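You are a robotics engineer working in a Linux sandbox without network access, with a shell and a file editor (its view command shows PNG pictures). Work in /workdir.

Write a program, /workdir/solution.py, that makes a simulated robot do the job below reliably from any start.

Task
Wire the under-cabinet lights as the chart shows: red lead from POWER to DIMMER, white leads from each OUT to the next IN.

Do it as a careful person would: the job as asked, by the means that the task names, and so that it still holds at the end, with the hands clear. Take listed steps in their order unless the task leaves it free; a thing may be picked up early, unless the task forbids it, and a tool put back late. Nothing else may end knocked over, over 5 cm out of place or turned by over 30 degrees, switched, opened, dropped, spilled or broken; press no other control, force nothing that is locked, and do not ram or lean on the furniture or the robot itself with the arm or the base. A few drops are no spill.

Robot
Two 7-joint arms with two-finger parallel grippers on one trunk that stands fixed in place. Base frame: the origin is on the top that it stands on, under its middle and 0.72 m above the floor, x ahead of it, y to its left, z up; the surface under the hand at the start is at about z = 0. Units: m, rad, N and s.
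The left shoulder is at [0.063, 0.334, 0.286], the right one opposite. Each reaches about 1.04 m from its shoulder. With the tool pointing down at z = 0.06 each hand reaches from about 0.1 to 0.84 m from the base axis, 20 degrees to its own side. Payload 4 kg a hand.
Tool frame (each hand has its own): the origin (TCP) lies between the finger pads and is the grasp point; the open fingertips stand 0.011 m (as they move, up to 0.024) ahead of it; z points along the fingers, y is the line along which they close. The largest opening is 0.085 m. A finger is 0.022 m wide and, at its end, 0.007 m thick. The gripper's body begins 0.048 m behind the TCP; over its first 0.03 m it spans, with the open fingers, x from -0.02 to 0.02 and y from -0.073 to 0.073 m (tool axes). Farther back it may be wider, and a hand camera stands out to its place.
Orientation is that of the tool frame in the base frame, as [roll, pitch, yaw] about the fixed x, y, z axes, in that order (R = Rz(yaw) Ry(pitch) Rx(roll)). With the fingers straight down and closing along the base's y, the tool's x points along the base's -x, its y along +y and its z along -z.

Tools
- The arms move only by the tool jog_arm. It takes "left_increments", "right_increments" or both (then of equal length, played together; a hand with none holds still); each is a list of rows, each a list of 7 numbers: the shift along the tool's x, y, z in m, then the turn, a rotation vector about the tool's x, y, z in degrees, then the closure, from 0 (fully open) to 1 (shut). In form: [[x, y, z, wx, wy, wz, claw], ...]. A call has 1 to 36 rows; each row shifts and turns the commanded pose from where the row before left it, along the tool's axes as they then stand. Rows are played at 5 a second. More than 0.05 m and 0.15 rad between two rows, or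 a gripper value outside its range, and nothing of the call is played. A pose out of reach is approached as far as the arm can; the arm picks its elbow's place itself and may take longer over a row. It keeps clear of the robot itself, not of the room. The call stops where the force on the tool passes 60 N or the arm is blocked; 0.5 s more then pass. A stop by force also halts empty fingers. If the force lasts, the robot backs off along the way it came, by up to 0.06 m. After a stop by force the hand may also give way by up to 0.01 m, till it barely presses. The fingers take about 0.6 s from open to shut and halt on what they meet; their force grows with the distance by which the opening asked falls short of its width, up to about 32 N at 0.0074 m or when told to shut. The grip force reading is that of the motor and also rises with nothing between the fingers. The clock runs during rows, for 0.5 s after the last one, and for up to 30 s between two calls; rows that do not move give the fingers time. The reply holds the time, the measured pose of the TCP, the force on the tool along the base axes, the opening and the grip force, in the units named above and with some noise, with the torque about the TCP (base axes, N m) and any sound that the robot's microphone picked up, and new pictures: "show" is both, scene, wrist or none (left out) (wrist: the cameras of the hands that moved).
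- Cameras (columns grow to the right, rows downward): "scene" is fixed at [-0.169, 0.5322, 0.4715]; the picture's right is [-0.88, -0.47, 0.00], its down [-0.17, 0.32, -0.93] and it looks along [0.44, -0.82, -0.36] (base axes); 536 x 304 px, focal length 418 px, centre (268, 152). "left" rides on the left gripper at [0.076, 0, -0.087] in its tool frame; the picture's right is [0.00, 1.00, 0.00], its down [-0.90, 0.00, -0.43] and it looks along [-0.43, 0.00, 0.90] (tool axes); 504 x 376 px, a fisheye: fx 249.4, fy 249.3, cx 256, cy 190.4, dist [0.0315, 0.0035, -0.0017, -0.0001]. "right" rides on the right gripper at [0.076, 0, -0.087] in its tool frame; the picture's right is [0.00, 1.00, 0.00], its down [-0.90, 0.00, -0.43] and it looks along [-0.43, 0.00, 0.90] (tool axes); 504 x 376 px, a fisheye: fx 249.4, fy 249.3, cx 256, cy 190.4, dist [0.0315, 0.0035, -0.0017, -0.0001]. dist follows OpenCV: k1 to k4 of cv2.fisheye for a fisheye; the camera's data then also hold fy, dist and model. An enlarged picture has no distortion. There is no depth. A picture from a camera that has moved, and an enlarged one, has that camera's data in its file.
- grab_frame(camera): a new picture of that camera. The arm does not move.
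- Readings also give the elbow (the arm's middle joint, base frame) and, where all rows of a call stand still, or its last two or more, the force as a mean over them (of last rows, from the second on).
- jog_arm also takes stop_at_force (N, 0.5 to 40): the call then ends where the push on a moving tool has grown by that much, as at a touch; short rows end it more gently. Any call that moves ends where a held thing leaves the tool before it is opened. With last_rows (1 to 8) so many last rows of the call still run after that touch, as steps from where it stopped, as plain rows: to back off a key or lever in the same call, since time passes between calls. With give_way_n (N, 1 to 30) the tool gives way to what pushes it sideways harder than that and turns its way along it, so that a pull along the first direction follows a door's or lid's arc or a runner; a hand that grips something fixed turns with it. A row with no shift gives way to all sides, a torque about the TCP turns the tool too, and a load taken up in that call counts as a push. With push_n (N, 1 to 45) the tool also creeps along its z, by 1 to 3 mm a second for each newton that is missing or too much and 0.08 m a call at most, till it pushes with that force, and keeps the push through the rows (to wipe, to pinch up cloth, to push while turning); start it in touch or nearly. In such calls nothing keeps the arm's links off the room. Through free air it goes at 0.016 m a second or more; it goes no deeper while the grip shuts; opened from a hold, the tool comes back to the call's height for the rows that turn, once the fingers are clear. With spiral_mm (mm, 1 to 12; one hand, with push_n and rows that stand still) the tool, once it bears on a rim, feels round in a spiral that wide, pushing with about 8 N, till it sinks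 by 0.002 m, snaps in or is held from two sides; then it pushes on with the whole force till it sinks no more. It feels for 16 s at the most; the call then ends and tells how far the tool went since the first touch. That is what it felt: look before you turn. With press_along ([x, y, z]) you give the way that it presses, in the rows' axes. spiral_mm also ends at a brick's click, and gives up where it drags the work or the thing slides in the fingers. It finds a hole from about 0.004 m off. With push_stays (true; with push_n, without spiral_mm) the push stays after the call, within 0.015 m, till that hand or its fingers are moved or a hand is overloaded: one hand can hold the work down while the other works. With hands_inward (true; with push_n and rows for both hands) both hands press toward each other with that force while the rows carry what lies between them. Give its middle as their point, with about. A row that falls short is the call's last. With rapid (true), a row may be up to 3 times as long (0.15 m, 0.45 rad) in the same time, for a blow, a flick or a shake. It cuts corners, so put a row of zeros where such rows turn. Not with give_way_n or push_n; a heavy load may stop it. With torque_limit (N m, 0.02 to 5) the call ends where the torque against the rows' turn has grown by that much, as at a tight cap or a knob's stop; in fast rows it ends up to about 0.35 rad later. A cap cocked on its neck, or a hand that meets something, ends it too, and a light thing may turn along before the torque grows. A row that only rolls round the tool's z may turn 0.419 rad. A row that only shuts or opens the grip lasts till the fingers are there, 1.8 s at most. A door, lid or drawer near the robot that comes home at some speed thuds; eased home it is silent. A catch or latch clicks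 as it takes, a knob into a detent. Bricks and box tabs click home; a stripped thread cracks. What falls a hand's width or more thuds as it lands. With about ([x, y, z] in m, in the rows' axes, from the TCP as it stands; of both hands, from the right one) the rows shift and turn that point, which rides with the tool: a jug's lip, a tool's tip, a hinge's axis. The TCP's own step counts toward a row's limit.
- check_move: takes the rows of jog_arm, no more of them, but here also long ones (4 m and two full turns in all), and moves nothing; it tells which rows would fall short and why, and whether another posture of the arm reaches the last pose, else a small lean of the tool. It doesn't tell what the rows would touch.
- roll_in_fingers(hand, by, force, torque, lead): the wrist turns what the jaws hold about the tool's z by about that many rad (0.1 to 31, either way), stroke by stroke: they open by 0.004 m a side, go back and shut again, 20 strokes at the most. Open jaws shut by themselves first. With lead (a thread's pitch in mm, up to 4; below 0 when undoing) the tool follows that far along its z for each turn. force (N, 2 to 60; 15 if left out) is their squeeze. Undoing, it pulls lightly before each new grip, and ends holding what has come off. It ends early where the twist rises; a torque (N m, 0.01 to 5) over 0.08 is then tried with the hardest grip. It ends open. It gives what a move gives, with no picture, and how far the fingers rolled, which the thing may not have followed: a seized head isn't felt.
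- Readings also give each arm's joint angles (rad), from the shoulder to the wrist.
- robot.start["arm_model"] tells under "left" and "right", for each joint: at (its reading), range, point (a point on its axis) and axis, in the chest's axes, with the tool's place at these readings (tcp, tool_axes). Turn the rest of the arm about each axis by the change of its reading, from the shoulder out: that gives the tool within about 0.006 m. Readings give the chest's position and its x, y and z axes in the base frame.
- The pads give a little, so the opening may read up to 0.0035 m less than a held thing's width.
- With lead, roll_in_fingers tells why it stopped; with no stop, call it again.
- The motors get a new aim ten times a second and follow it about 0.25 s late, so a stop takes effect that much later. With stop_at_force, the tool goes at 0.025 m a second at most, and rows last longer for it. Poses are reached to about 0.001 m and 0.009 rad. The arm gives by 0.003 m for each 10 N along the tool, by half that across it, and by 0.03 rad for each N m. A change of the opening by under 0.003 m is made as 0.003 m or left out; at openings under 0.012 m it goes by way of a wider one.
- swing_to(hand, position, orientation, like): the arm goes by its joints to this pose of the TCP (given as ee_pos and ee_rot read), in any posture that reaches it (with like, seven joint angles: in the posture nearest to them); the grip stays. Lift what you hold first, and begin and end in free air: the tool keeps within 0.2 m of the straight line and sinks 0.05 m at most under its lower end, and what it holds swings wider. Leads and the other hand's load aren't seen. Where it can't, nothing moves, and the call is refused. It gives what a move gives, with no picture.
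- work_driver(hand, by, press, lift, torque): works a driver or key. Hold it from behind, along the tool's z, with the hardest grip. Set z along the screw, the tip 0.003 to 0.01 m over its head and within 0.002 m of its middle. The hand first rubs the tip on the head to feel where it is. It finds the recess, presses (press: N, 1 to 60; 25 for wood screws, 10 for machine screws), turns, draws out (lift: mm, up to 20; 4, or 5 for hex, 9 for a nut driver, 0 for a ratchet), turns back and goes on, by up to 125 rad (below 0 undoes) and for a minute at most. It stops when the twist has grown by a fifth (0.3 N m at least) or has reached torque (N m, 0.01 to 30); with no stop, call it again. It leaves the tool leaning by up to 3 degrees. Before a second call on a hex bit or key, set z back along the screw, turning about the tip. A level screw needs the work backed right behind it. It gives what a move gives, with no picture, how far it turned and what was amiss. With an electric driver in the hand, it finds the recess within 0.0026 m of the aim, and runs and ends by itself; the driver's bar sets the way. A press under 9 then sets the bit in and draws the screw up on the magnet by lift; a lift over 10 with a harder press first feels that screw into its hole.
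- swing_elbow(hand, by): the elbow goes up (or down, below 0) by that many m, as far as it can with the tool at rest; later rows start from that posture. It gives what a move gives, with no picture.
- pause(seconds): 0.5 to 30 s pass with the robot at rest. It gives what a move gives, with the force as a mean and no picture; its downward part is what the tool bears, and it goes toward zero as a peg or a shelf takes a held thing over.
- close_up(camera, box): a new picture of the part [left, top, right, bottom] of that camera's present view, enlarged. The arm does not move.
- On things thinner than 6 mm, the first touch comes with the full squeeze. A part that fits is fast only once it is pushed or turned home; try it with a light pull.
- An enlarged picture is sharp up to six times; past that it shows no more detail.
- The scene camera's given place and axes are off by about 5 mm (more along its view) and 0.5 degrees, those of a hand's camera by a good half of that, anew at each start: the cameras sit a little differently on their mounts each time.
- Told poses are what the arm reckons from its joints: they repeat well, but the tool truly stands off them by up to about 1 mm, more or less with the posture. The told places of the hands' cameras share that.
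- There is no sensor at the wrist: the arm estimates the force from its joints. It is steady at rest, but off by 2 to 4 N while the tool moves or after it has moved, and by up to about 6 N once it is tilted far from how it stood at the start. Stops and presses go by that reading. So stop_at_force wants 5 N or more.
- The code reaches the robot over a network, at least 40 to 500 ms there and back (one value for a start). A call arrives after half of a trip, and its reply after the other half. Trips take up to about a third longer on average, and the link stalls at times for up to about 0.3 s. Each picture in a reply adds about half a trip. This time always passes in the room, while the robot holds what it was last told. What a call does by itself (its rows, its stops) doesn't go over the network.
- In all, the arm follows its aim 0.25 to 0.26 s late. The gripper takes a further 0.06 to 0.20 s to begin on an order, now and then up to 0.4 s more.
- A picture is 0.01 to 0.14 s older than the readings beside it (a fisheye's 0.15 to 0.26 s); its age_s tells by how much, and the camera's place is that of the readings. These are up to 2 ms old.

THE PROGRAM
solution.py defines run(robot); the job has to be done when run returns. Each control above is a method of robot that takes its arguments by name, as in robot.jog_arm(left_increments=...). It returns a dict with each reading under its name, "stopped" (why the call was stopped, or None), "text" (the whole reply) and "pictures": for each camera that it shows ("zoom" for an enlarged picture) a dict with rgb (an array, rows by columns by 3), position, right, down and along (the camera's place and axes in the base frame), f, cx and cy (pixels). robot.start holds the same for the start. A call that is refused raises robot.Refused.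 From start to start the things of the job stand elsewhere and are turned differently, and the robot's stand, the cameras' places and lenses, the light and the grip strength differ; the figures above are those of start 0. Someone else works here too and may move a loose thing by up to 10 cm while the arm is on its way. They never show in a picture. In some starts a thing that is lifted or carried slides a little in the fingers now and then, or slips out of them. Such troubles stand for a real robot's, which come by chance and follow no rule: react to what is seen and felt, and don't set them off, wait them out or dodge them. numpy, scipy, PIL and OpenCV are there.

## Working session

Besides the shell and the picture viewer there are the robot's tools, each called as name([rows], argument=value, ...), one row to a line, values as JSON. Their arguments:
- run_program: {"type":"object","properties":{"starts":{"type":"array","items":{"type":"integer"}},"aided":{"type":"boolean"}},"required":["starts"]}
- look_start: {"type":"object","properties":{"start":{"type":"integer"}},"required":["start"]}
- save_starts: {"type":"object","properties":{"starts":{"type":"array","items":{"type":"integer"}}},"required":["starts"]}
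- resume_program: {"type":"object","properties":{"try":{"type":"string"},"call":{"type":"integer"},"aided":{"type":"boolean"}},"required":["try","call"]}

Start 0 reads:
t: 0.0
left_ee_pos: [0.4595, -0.0045, 0.3655]
left_ee_rot: [-3.141, 0.0, -3.141]
left_wrist_force: [0.0, 0.0, 0.0]
left_torque: [0.0, 0.0, 0.0]
left_width: 0.0853
left_gripper_force: 0.1
left_joint angles: [0.62, 0.524, -0.15, 0.976, 0.075, 1.648, 2.398]
left_elbow: [0.2341, 0.213, 0.6509]
right_ee_pos: [0.4217, -0.5417, 0.3066]
right_ee_rot: [-3.142, 0.0, 3.142]
right_wrist_force: [0.0, 0.0, 0.0]
right_torque: [0.0, 0.0, 0.0]
right_width: 0.0853
right_gripper_force: 0.1
right_joint angles: [-0.096, 0.293, 0.592, 1.553, -0.166, 1.346, -2.438]
right_elbow: [0.1841, -0.3478, 0.688]
chest position: [-0.0001, 0.0001, 0.2859]
chest axes: [[1.0, 0.0002, 0.0], [-0.0002, 1.0, 0.0], [0.0, 0.0, 1.0]]
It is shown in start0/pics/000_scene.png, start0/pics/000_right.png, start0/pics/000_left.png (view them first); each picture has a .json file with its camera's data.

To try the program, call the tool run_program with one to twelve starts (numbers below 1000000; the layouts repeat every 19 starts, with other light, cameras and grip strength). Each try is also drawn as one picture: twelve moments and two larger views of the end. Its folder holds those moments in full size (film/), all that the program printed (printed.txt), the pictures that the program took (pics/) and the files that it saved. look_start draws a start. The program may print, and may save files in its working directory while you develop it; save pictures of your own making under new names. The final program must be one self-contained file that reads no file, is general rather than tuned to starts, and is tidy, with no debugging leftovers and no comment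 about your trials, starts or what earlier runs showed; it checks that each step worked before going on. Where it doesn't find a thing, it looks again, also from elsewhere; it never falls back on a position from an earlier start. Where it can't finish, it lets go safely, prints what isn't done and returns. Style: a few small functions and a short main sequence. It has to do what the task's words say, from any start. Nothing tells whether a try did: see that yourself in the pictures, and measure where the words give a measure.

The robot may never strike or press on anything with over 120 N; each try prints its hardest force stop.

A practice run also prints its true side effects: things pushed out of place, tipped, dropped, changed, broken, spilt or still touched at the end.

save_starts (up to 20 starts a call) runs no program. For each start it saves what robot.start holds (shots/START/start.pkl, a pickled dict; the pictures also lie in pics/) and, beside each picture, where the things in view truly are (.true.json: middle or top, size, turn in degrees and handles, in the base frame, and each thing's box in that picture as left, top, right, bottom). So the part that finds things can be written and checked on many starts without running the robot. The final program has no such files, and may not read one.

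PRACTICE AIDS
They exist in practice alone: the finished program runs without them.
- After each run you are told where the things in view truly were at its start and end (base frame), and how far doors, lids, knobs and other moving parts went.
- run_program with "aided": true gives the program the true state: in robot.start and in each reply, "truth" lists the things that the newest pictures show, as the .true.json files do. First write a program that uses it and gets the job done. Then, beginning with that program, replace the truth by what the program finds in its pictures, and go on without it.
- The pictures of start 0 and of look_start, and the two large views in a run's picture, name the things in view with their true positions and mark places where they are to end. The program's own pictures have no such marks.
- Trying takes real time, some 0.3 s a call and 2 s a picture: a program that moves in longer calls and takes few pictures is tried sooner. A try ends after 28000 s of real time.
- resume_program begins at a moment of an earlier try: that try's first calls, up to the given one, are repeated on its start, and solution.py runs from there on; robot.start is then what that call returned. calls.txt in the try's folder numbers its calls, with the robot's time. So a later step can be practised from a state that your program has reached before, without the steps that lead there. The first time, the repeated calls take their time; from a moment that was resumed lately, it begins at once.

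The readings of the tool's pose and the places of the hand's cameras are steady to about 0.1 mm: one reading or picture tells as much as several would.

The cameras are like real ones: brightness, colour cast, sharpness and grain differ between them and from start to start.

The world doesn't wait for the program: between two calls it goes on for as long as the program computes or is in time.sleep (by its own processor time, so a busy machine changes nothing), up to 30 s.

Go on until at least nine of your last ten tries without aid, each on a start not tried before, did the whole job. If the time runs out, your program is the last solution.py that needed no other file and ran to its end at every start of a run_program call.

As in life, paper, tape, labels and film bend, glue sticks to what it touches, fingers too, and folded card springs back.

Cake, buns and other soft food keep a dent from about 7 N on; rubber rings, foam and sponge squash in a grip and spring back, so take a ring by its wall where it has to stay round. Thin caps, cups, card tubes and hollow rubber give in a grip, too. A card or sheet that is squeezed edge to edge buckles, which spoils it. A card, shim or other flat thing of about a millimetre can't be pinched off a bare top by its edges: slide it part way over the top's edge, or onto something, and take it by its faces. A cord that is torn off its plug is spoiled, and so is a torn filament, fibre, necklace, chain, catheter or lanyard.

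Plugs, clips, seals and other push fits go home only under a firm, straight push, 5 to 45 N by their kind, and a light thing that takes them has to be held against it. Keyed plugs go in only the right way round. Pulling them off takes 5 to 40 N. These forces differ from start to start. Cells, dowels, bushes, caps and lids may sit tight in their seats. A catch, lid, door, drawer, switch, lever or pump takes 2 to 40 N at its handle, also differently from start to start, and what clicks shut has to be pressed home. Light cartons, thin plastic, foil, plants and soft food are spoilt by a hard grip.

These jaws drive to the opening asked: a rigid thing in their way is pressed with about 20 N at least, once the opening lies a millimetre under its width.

```bash
cd /workdir; ls -laR . | head -50; cat start0/pics/*.json; nproc; free -g; python3 -c "import cv2, scipy, numpy; print(cv2.__version__, scipy.__version__, numpy.__version__)"
```

```text
.:
total 16
drwxr-xr-x  4 agent agent 4096 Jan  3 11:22 .
drwxr-xr-x 22 root  root  4096 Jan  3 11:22 ..
drwxr-xr-x  2 agent agent 4096 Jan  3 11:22 pics
drwxr-xr-x  3 agent agent 4096 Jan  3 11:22 start0

./pics:
total 8
drwxr-xr-x 2 agent agent 4096 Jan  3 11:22 .
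drwxr-xr-x 4 agent agent 4096 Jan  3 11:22 ..

./start0:
total 12
drwxr-xr-x 3 agent agent 4096 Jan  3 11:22 .
drwxr-xr-x 4 agent agent 4096 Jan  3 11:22 ..
drwxr-xr-x 2 agent agent 4096 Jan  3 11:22 pics

./start0/pics:
total 888
drwxr-xr-x 2 agent agent   4096 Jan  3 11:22 .
drwxr-xr-x 3 agent agent   4096 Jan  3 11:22 ..
-rw-r--r-- 1 agent agent    273 Jan  1  1970 000_left.json
-rw-r--r-- 1 agent agent 316676 Jan  1  1970 000_left.png
-rw-r--r-- 1 agent agent    275 Jan  1  1970 000_right.json
-rw-r--r-- 1 agent agent 299436 Jan  1  1970 000_right.png
-rw-r--r-- 1 agent agent    199 Jan  1  1970 000_scene.json
-rw-r--r-- 1 agent agent 264076 Jan  1  1970 000_scene.png
{"position": [0.3832, -0.0051, 0.4524], "right": [-0.0007, 1.0, -0.0013], "down": [0.9031, 0.0011, 0.4296], "along": [0.4296, -0.0008, -0.9031], "f": 249.4, "cx": 256.0, "cy": 190.4, "fy": 249.3, "dist": [0.0315, 0.0035, -0.0017, -0.0001], "model": "fisheye", "age_s": 0.2}{"position": [0.3434, -0.5412, 0.3937], "right": [-0.0006, 1.0, -0.0017], "down": [0.9028, 0.0012, 0.4299], "along": [0.4299, -0.0012, -0.9028], "f": 249.4, "cx": 256.0, "cy": 190.4, "fy": 249.3, "dist": [0.0315, 0.0035, -0.0017, -0.0001], "model": "fisheye", "age_s": 0.183}{"position": [-0.169, 0.5322, 0.4715], "right": [-0.8819, -0.4714, 0.0], "down": [-0.1713, 0.3205, -0.9316], "along": [0.4391, -0.8216, -0.3635], "f": 417.6, "cx": 268.0, "cy": 152.0, "age_s": 0.136}2
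               total        used        free      shared  buff/cache   available
Mem:               3           0           3           0           0           3
Swap:              0           0           0
4.12.0 1.16.1 2.3.5
```

View /workdir/start0/pics/000_scene.png

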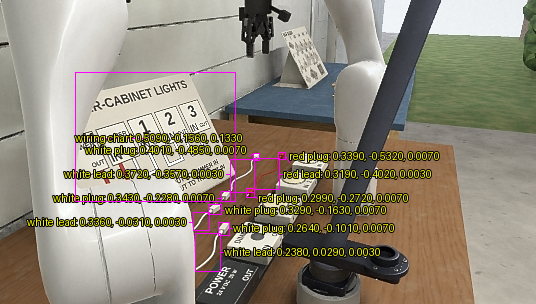

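View /workdir/start0/pics/000_left.png

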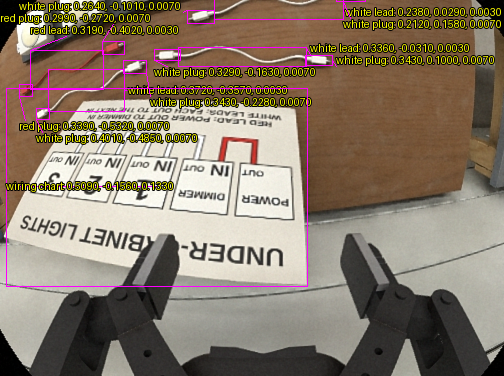

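View /workdir/start0/pics/000_right.png

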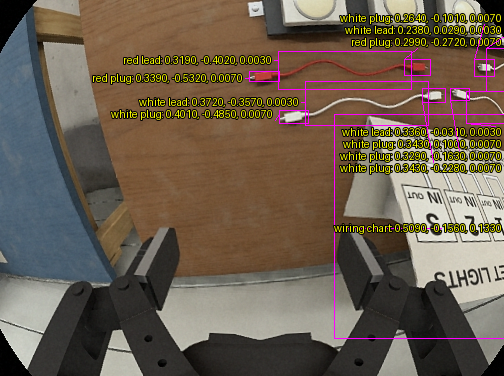

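save_starts(starts=[0,1,2,3,4,5,6,7,8,9,10,11,12,13,14,15,16,17,18])

```text
shots/0: start.pkl, pics/000_scene.true.json, pics/000_right.true.json, pics/000_left.true.json
shots/1: start.pkl, pics/000_scene.true.json, pics/000_right.true.json, pics/000_left.true.json
shots/2: start.pkl, pics/000_scene.true.json, pics/000_right.true.json, pics/000_left.true.json
shots/3: start.pkl, pics/000_scene.true.json, pics/000_right.true.json, pics/000_left.true.json
shots/4: start.pkl, pics/000_scene.true.json, pics/000_right.true.json, pics/000_left.true.json
shots/5: start.pkl, pics/000_scene.true.json, pics/000_right.true.json, pics/000_left.true.json
shots/6: start.pkl, pics/000_scene.true.json, pics/000_right.true.json, pics/000_left.true.json
shots/7: start.pkl, pics/000_scene.true.json, pics/000_right.true.json, pics/000_left.true.json
shots/8: start.pkl, pics/000_scene.true.json, pics/000_right.true.json, pics/000_left.true.json
shots/9: start.pkl, pics/000_scene.true.json, pics/000_right.true.json, pics/000_left.true.json
shots/10: start.pkl, pics/000_scene.true.json, pics/000_right.true.json, pics/000_left.true.json
shots/11: start.pkl, pics/000_scene.true.json, pics/000_right.true.json, pics/000_left.true.json
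shots/12: start.pkl, pics/000_scene.true.json, pics/000_right.true.json, pics/000_left.true.json
shots/13: start.pkl, pics/000_scene.true.json, pics/000_right.true.json, pics/000_left.true.json
shots/14: start.pkl, pics/000_scene.true.json, pics/000_right.true.json, pics/000_left.true.json
shots/15: start.pkl, pics/000_scene.true.json, pics/000_right.true.json, pics/000_left.true.json
shots/16: start.pkl, pics/000_scene.true.json, pics/000_right.true.json, pics/000_left.true.json
shots/17: start.pkl, pics/000_scene.true.json, pics/000_right.true.json, pics/000_left.true.json
shots/18: start.pkl, pics/000_scene.true.json, pics/000_right.true.json, pics/000_left.true.json
```

look_start(start=1)

```text
t: 0.0
left_ee_pos: [0.4592, -0.0299, 0.3656]
left_ee_rot: [-3.142, 0.0, 3.141]
left_wrist_force: [0.0, 0.0, 0.0]
left_torque: [0.0, 0.0, 0.0]
left_width: 0.0853
left_gripper_force: 0.1
left_joint angles: [0.735, 0.564, 0.005, 0.901, -0.003, 1.677, 2.412]
left_elbow: [0.2302, 0.183, 0.6419]
right_ee_pos: [0.4633, -0.6104, 0.2573]
right_ee_rot: [-3.142, 0.0, 3.141]
right_wrist_force: [0.0, 0.0, 0.0]
right_torque: [0.0, 0.0, 0.0]
right_width: 0.0853
right_gripper_force: 0.2
right_joint angles: [-0.38, 0.48, 0.365, 1.414, -0.173, 1.279, -2.384]
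right_elbow: [0.2399, -0.408, 0.6581]
chest position: [0.0001, -0.0001, 0.2856]
chest axes: [[1.0, -0.0004, 0.0], [0.0004, 1.0, 0.0], [0.0, 0.0, 1.0]]
pictures: runs/002_start1/pics/000_scene.png, runs/002_start1/pics/000_right.png, runs/002_start1/pics/000_left.png
```

```bash
cd /workdir; ls -R shots/0 runs; cat shots/0/pics/*.true.json; python3 -c "
import pickle
d=pickle.load(open('shots/0/start.pkl','rb'))
for k,v in d.items():
    if k=='pictures':
        for c,p in v.items(): print(c,{a:(b if a!='rgb' else b.shape) for a,b in p.items()})
    else: print(k,v)
"
```

```text
runs:
002_start1

runs/002_start1:
pics

runs/002_start1/pics:
000_left.json
000_left.png
000_right.json
000_right.png
000_scene.json
000_scene.png

shots/0:
pics
start.pkl

shots/0/pics:
000_left.json
000_left.png
000_left.true.json
000_right.json
000_right.png
000_right.true.json
000_scene.json
000_scene.png
000_scene.true.json
{"time_s": 0.0, "things": [{"name": "red lead", "centre": [0.319, -0.402, 0.003], "corners": [[0.302, -0.292, 0.007], [0.336, -0.512, 0.007], [0.336, -0.512, 0.007], [0.302, -0.292, 0.007]], "top_z": 0.007, "box": [30, 50, 103, 89]}, {"name": "red plug", "centre": [0.299, -0.272, 0.007], "size": [0.013, 0.013, 0.046], "yaw": -22.0, "tilt": 90, "foot_top_z": [0.0, 0.013], "box": [102, 41, 124, 54]}, {"name": "red plug", "centre": [0.339, -0.532, 0.007], "size": [0.013, 0.013, 0.046], "yaw": -6.0, "tilt": 90, "foot_top_z": [0.0, 0.013], "box": [19, 84, 32, 96]}, {"name": "white lead", "centre": [0.238, 0.029, 0.003], "corners": [[0.216, 0.137, 0.007], [0.216, 0.137, 0.007], [0.26, -0.08, 0.007], [0.26, -0.08, 0.007]], "top_z": 0.007, "box": [214, -12, 343, 19]}, {"name": "white plug", "centre": [0.212, 0.158, 0.007], "size": [0.013, 0.013, 0.046], "yaw": -10.0, "tilt":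 90, "foot_top_z": [0.0, 0.013], "box": [336, -14, 365, 1]}, {"name": "white plug", "centre": [0.264, -0.101, 0.007], "size": [0.013, 0.013, 0.046], "yaw": -27.0, "tilt": 90, "foot_top_z": [0.0, 0.013], "box": [187, 10, 214, 23]}, {"name": "white lead", "centre": [0.336, -0.031, 0.003], "corners": [[0.342, 0.079, 0.007], [0.331, -0.142, 0.007], [0.331, -0.142, 0.007], [0.342, 0.079, 0.007]], "top_z": 0.007, "box": [178, 47, 306, 66]}, {"name": "white plug", "centre": [0.343, 0.1, 0.007], "size": [0.013, 0.013, 0.046], "yaw": -25.0, "tilt": 90, "foot_top_z": [0.0, 0.013], "box": [305, 55, 332, 65]}, {"name": "white plug", "centre": [0.329, -0.163, 0.007], "size": [0.013, 0.013, 0.046], "yaw": -42.0, "tilt": 90, "foot_top_z": [0.0, 0.013], "box": [154, 49, 180, 60]}, {"name": "white lead", "centre": [0.372, -0.357, 0.003], "corners": [[0.347, -0.248, 0.007], [0.347, -0.248, 0.007], [0.397, -0.465, 0.007], [0.397, -0.465, 0.007]], "top_z": 0.007, "box": [48, 69, 124, 111]}, {"name": "white plug", "centre": [0.343, -0.228, 0.007], "size": [0.013, 0.013, 0.046], "yaw": -9.0, "tilt": 90, "foot_top_z": [0.0, 0.013], "box": [123, 60, 146, 73]}, {"name": "white plug", "centre": [0.401, -0.485, 0.007], "size": [0.013, 0.013, 0.046], "yaw": -26.0, "tilt": 90, "foot_top_z": [0.0, 0.013], "box": [36, 108, 49, 119]}, {"name": "wiring chart", "centre": [0.509, -0.156, 0.133], "size": [0.42, 0.193, 0.265], "yaw": -95.0, "tilt": 0, "foot_top_z": [0.0, 0.265], "box": [6, 88, 307, 286]}]}{"time_s": 0.0, "things": [{"name": "red lead", "centre": [0.319, -0.402, 0.003], "corners": [[0.302, -0.292, 0.007], [0.336, -0.512, 0.007], [0.336, -0.512, 0.007], [0.302, -0.292, 0.007]], "top_z": 0.007, "box": [278, 51, 411, 89]}, {"name": "red plug", "centre": [0.299, -0.272, 0.007], "size": [0.013, 0.013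, 0.046], "yaw": -22.0, "tilt": 90, "foot_top_z": [0.0, 0.013], "box": [404, 59, 430, 75]}, {"name": "red plug", "centre": [0.339, -0.532, 0.007], "size": [0.013, 0.013, 0.046], "yaw": -6.0, "tilt": 90, "foot_top_z": [0.0, 0.013], "box": [249, 71, 279, 81]}, {"name": "white lead", "centre": [0.238, 0.029, 0.003], "corners": [[0.216, 0.137, 0.007], [0.216, 0.137, 0.007], [0.26, -0.08, 0.007], [0.26, -0.08, 0.007]], "top_z": 0.007, "box": [486, 48, 540, 91]}, {"name": "white plug", "centre": [0.212, 0.158, 0.007], "size": [0.013, 0.013, 0.046], "yaw": -10.0, "tilt": 90, "foot_top_z": [0.0, 0.013]}, {"name": "white plug", "centre": [0.264, -0.101, 0.007], "size": [0.013, 0.013, 0.046], "yaw": -27.0, "tilt": 90, "foot_top_z": [0.0, 0.013], "box": [474, 59, 494, 76]}, {"name": "white lead", "centre": [0.336, -0.031, 0.003], "corners": [[0.342, 0.079, 0.007], [0.331, -0.142, 0.007], [0.331, -0.142, 0.007], [0.342, 0.079, 0.007]], "top_z": 0.007, "box": [466, 91, 525, 123]}, {"name": "white plug", "centre": [0.343, 0.1, 0.007], "size": [0.013, 0.013, 0.046], "yaw": -25.0, "tilt": 90, "foot_top_z": [0.0, 0.013], "box": [522, 115, 533, 125]}, {"name": "white plug", "centre": [0.329, -0.163, 0.007], "size": [0.013, 0.013, 0.046], "yaw": -42.0, "tilt": 90, "foot_top_z": [0.0, 0.013], "box": [450, 88, 469, 100]}, {"name": "white lead", "centre": [0.372, -0.357, 0.003], "corners": [[0.347, -0.248, 0.007], [0.347, -0.248, 0.007], [0.397, -0.465, 0.007], [0.397, -0.465, 0.007]], "top_z": 0.007, "box": [305, 81, 428, 125]}, {"name": "white plug", "centre": [0.343, -0.228, 0.007], "size": [0.013, 0.013, 0.046], "yaw": -9.0, "tilt": 90, "foot_top_z": [0.0, 0.013], "box": [422, 88, 445, 102]}, {"name": "white plug", "centre": [0.401, -0.485, 0.007], "size": [0.013, 0.013, 0.046], "yaw": -26.0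, "tilt": 90, "foot_top_z": [0.0, 0.013], "box": [279, 110, 308, 123]}, {"name": "wiring chart", "centre": [0.509, -0.156, 0.133], "size": [0.42, 0.193, 0.265], "yaw": -95.0, "tilt": 0, "foot_top_z": [0.0, 0.265], "box": [334, 114, 549, 338]}]}{"time_s": 0.0, "things": [{"name": "red lead", "centre": [0.319, -0.402, 0.003], "corners": [[0.302, -0.292, 0.007], [0.336, -0.512, 0.007], [0.336, -0.512, 0.007], [0.302, -0.292, 0.007]], "top_z": 0.007, "box": [254, 158, 279, 189]}, {"name": "red plug", "centre": [0.299, -0.272, 0.007], "size": [0.013, 0.013, 0.046], "yaw": -22.0, "tilt": 90, "foot_top_z": [0.0, 0.013], "box": [246, 188, 254, 197]}, {"name": "red plug", "centre": [0.339, -0.532, 0.007], "size": [0.013, 0.013, 0.046], "yaw": -6.0, "tilt": 90, "foot_top_z": [0.0, 0.013], "box": [278, 152, 285, 159]}, {"name": "white lead", "centre": [0.238, 0.029, 0.003], "corners": [[0.216, 0.137, 0.007], [0.216, 0.137, 0.007], [0.26, -0.08, 0.007], [0.26, -0.08, 0.007]], "top_z": 0.007, "box": [195, 233, 220, 271]}, {"name": "white plug", "centre": [0.212, 0.158, 0.007], "size": [0.013, 0.013, 0.046], "yaw": -10.0, "tilt": 90, "foot_top_z": [0.0, 0.013]}, {"name": "white plug", "centre": [0.264, -0.101, 0.007], "size": [0.013, 0.013, 0.046], "yaw": -27.0, "tilt": 90, "foot_top_z": [0.0, 0.013], "box": [218, 222, 229, 235]}, {"name": "white lead", "centre": [0.336, -0.031, 0.003], "corners": [[0.342, 0.079, 0.007], [0.331, -0.142, 0.007], [0.331, -0.142, 0.007], [0.342, 0.079, 0.007]], "top_z": 0.007, "box": [193, 212, 209, 230]}, {"name": "white plug", "centre": [0.343, 0.1, 0.007], "size": [0.013, 0.013, 0.046], "yaw": -25.0, "tilt": 90, "foot_top_z": [0.0, 0.013]}, {"name": "white plug", "centre": [0.329, -0.163, 0.007], "size": [0.013, 0.013, 0.046], "yaw": -42.0, "tilt": 90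, "foot_top_z": [0.0, 0.013], "box": [208, 204, 221, 214]}, {"name": "white lead", "centre": [0.372, -0.357, 0.003], "corners": [[0.347, -0.248, 0.007], [0.347, -0.248, 0.007], [0.397, -0.465, 0.007], [0.397, -0.465, 0.007]], "top_z": 0.007, "box": [230, 159, 254, 192]}, {"name": "white plug", "centre": [0.343, -0.228, 0.007], "size": [0.013, 0.013, 0.046], "yaw": -9.0, "tilt": 90, "foot_top_z": [0.0, 0.013], "box": [221, 191, 230, 201]}, {"name": "white plug", "centre": [0.401, -0.485, 0.007], "size": [0.013, 0.013, 0.046], "yaw": -26.0, "tilt": 90, "foot_top_z": [0.0, 0.013], "box": [253, 153, 259, 160]}, {"name": "wiring chart", "centre": [0.509, -0.156, 0.133], "size": [0.42, 0.193, 0.265], "yaw": -95.0, "tilt": 0, "foot_top_z": [0.0, 0.265], "box": [75, 72, 235, 201]}]}stopped None
text t: 0.0
left_ee_pos: [0.4595, -0.0045, 0.3655]
left_ee_rot: [-3.141, 0.0, -3.141]
left_wrist_force: [0.0, 0.0, 0.0]
left_torque: [0.0, 0.0, 0.0]
left_width: 0.0853
left_gripper_force: 0.1
left_joint angles: [0.62, 0.524, -0.15, 0.976, 0.075, 1.648, 2.398]
left_elbow: [0.2341, 0.213, 0.6509]
right_ee_pos: [0.4217, -0.5417, 0.3066]
right_ee_rot: [-3.142, 0.0, 3.142]
right_wrist_force: [0.0, 0.0, 0.0]
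right_torque: [0.0, 0.0, 0.0]
right_width: 0.0853
right_gripper_force: 0.1
right_joint angles: [-0.096, 0.293, 0.592, 1.553, -0.166, 1.346, -2.438]
right_elbow: [0.1841, -0.3478, 0.688]
chest position: [-0.0001, 0.0001, 0.2859]
chest axes: [[1.0, 0.0002, 0.0], [-0.0002, 1.0, 0.0], [0.0, 0.0, 1.0]]
t 0.0
left_ee_pos [0.4595, -0.0045, 0.3655]
left_ee_rot [-3.141, 0.0, -3.141]
left_wrist_force [0.0, 0.0, 0.0]
left_torque [0.0, 0.0, 0.0]
left_width 0.0853
left_gripper_force 0.1
left_joint angles [0.62, 0.524, -0.15, 0.976, 0.075, 1.648, 2.398]
left_elbow [0.2341, 0.213, 0.6509]
right_ee_pos [0.4217, -0.5417, 0.3066]
right_ee_rot [-3.142, 0.0, 3.142]
right_wrist_force [0.0, 0.0, 0.0]
right_torque [0.0, 0.0, 0.0]
right_width 0.0853
right_gripper_force 0.1
right_joint angles [-0.096, 0.293, 0.592, 1.553, -0.166, 1.346, -2.438]
right_elbow [0.1841, -0.3478, 0.688]
chest position [-0.0001, 0.0001, 0.2859]
chest axes [[1.0, 0.0002, 0.0], [-0.0002, 1.0, 0.0], [0.0, 0.0, 1.0]]
scene {'position': array([-0.169 ,  0.5322,  0.4715]), 'right': array([-0.8819, -0.4714,  0.    ]), 'down': array([-0.1713,  0.3205, -0.9316]), 'along': array([ 0.4391, -0.8216, -0.3635]), 'f': 417.6, 'cx': 268.0, 'cy': 152.0, 'age_s': 0.136, 'rgb': (304, 536, 3)}
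right {'position': array([ 0.3434, -0.5412,  0.3937]), 'right': array([-6.0e-04,  1.0e+00, -1.7e-03]), 'down': array([0.9028, 0.0012, 0.4299]), 'along': array([ 0.4299, -0.0012, -0.9028]), 'f': 249.4, 'cx': 256.0, 'cy': 190.4, 'fy': 249.3, 'dist': array([ 0.0315,  0.0035, -0.0017, -0.0001]), 'model': 'fisheye', 'age_s': 0.183, 'rgb': (376, 504, 3)}
left {'position': array([ 0.3832, -0.0051,  0.4524]), 'right': array([-7.0e-04,  1.0e+00, -1.3e-03]), 'down': array([0.9031, 0.0011, 0.4296]), 'along': array([ 4.296e-01, -8.000e-04, -9.031e-01]), 'f': 249.4, 'cx': 256.0, 'cy': 190.4, 'fy': 249.3, 'dist': array([ 0.0315,  0.0035, -0.0017, -0.0001]), 'model': 'fisheye', 'age_s': 0.2, 'rgb': (376, 504, 3)}
arm_model {'left': {'at': [0.61994, 0.52342, -0.1501, 0.97634, 0.0747, 1.64689, 2.39738], 'range': [[-3.05433, 3.05433], [-2.19911, 2.19911], [-3.05433, 3.05433], [0.03491, 2.53073], [-3.05433, 3.05433], [-2.04204, 2.04204], [-3.05433, 3.05433]], 'point': [[0.06, 0.33, -0.1283], [0.0631, 0.3344, 0.0], [0.1524, 0.2785, 0.1822], [0.2337, 0.2127, 0.3649], [0.3822, 0.0672, 0.3812], [0.4598, -0.0045, 0.3892], [0.4596, -0.0046, 0.2217]], 'axis': [[0.0, 0.0, -1.0], [0.581, 0.8139, 0.0], [0.4069, -0.2904, 0.8661], [0.6798, 0.7296, -0.0747], [0.7334, -0.6756, 0.0756], [0.6776, 0.7354, -0.0003], [-0.0005, 0.0001, -1.0]], 'slides': [False, False, False, False, False, False, False], 'tcp': [0.4595, -0.0046, 0.0797], 'tool_axes': [[-1.0, 0.0003, 0.0005], [0.0003, 1.0, 0.0001], [-0.0005, 0.0001, -1.0]]}, 'right': {'at': [-0.09564, 0.29339, 0.59132, 1.55334, -0.16598, 1.34495, -2.43788], 'range': [[-3.05433, 3.05433], [-2.19911, 2.19911], [-3.05433, 3.05433], [0.03491, 2.53073], [-3.05433, 3.05433], [-2.04204, 2.04204], [-3.05433, 3.05433]], 'point': [[0.06, -0.33, -0.1283], [0.0595, -0.3354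, 0.0], [0.1194, -0.3475, 0.2014], [0.1839, -0.3484, 0.4018], [0.3426, -0.475, 0.3542], [0.4214, -0.5417, 0.3306], [0.4216, -0.5416, 0.1631]], 'axis': [[0.0, 0.0, 1.0], [0.0954, 0.9954, 0.0], [-0.2879, 0.0276, -0.9573], [0.6104, 0.7755, -0.1612], [-0.7428, 0.6311, 0.2233], [0.6475, 0.7621, -0.0001], [-0.0003, 0.0005, 1.0]], 'slides': [False, False, False, False, False, False, False], 'tcp': [0.4216, -0.5417, 0.0211], 'tool_axes': [[-1.0, 0.0005, -0.0003], [0.0005, 1.0, -0.0005], [0.0003, -0.0005, -1.0]]}}
```

```bash
cd /workdir; mkdir -p dev; cat > dev/mont.py <<'E'
import pickle,numpy as np,cv2,sys
rows=[]
for s in range(19):
    d=pickle.load(open(f'shots/{s}/start.pkl','rb'))
    ims=[]
    for c in ['scene','left','right']:
        im=d['pictures'][c]['rgb']
        o=np.zeros((376,540,3),np.uint8);o[:im.shape[0],:im.shape[1]]=im[:376,:540]
        ims.append(o)
    r=np.hstack(ims); cv2.putText(r,str(s),(10,360),0,1,(255,255,0),2)
    rows.append(r)
for i in range(0,19,4):
    cv2.imwrite(f'dev/m{i//4}.png',np.vstack(rows[i:i+4])[:,:,::-1])
E
python3 dev/mont.py
```

```text
(no output)
```

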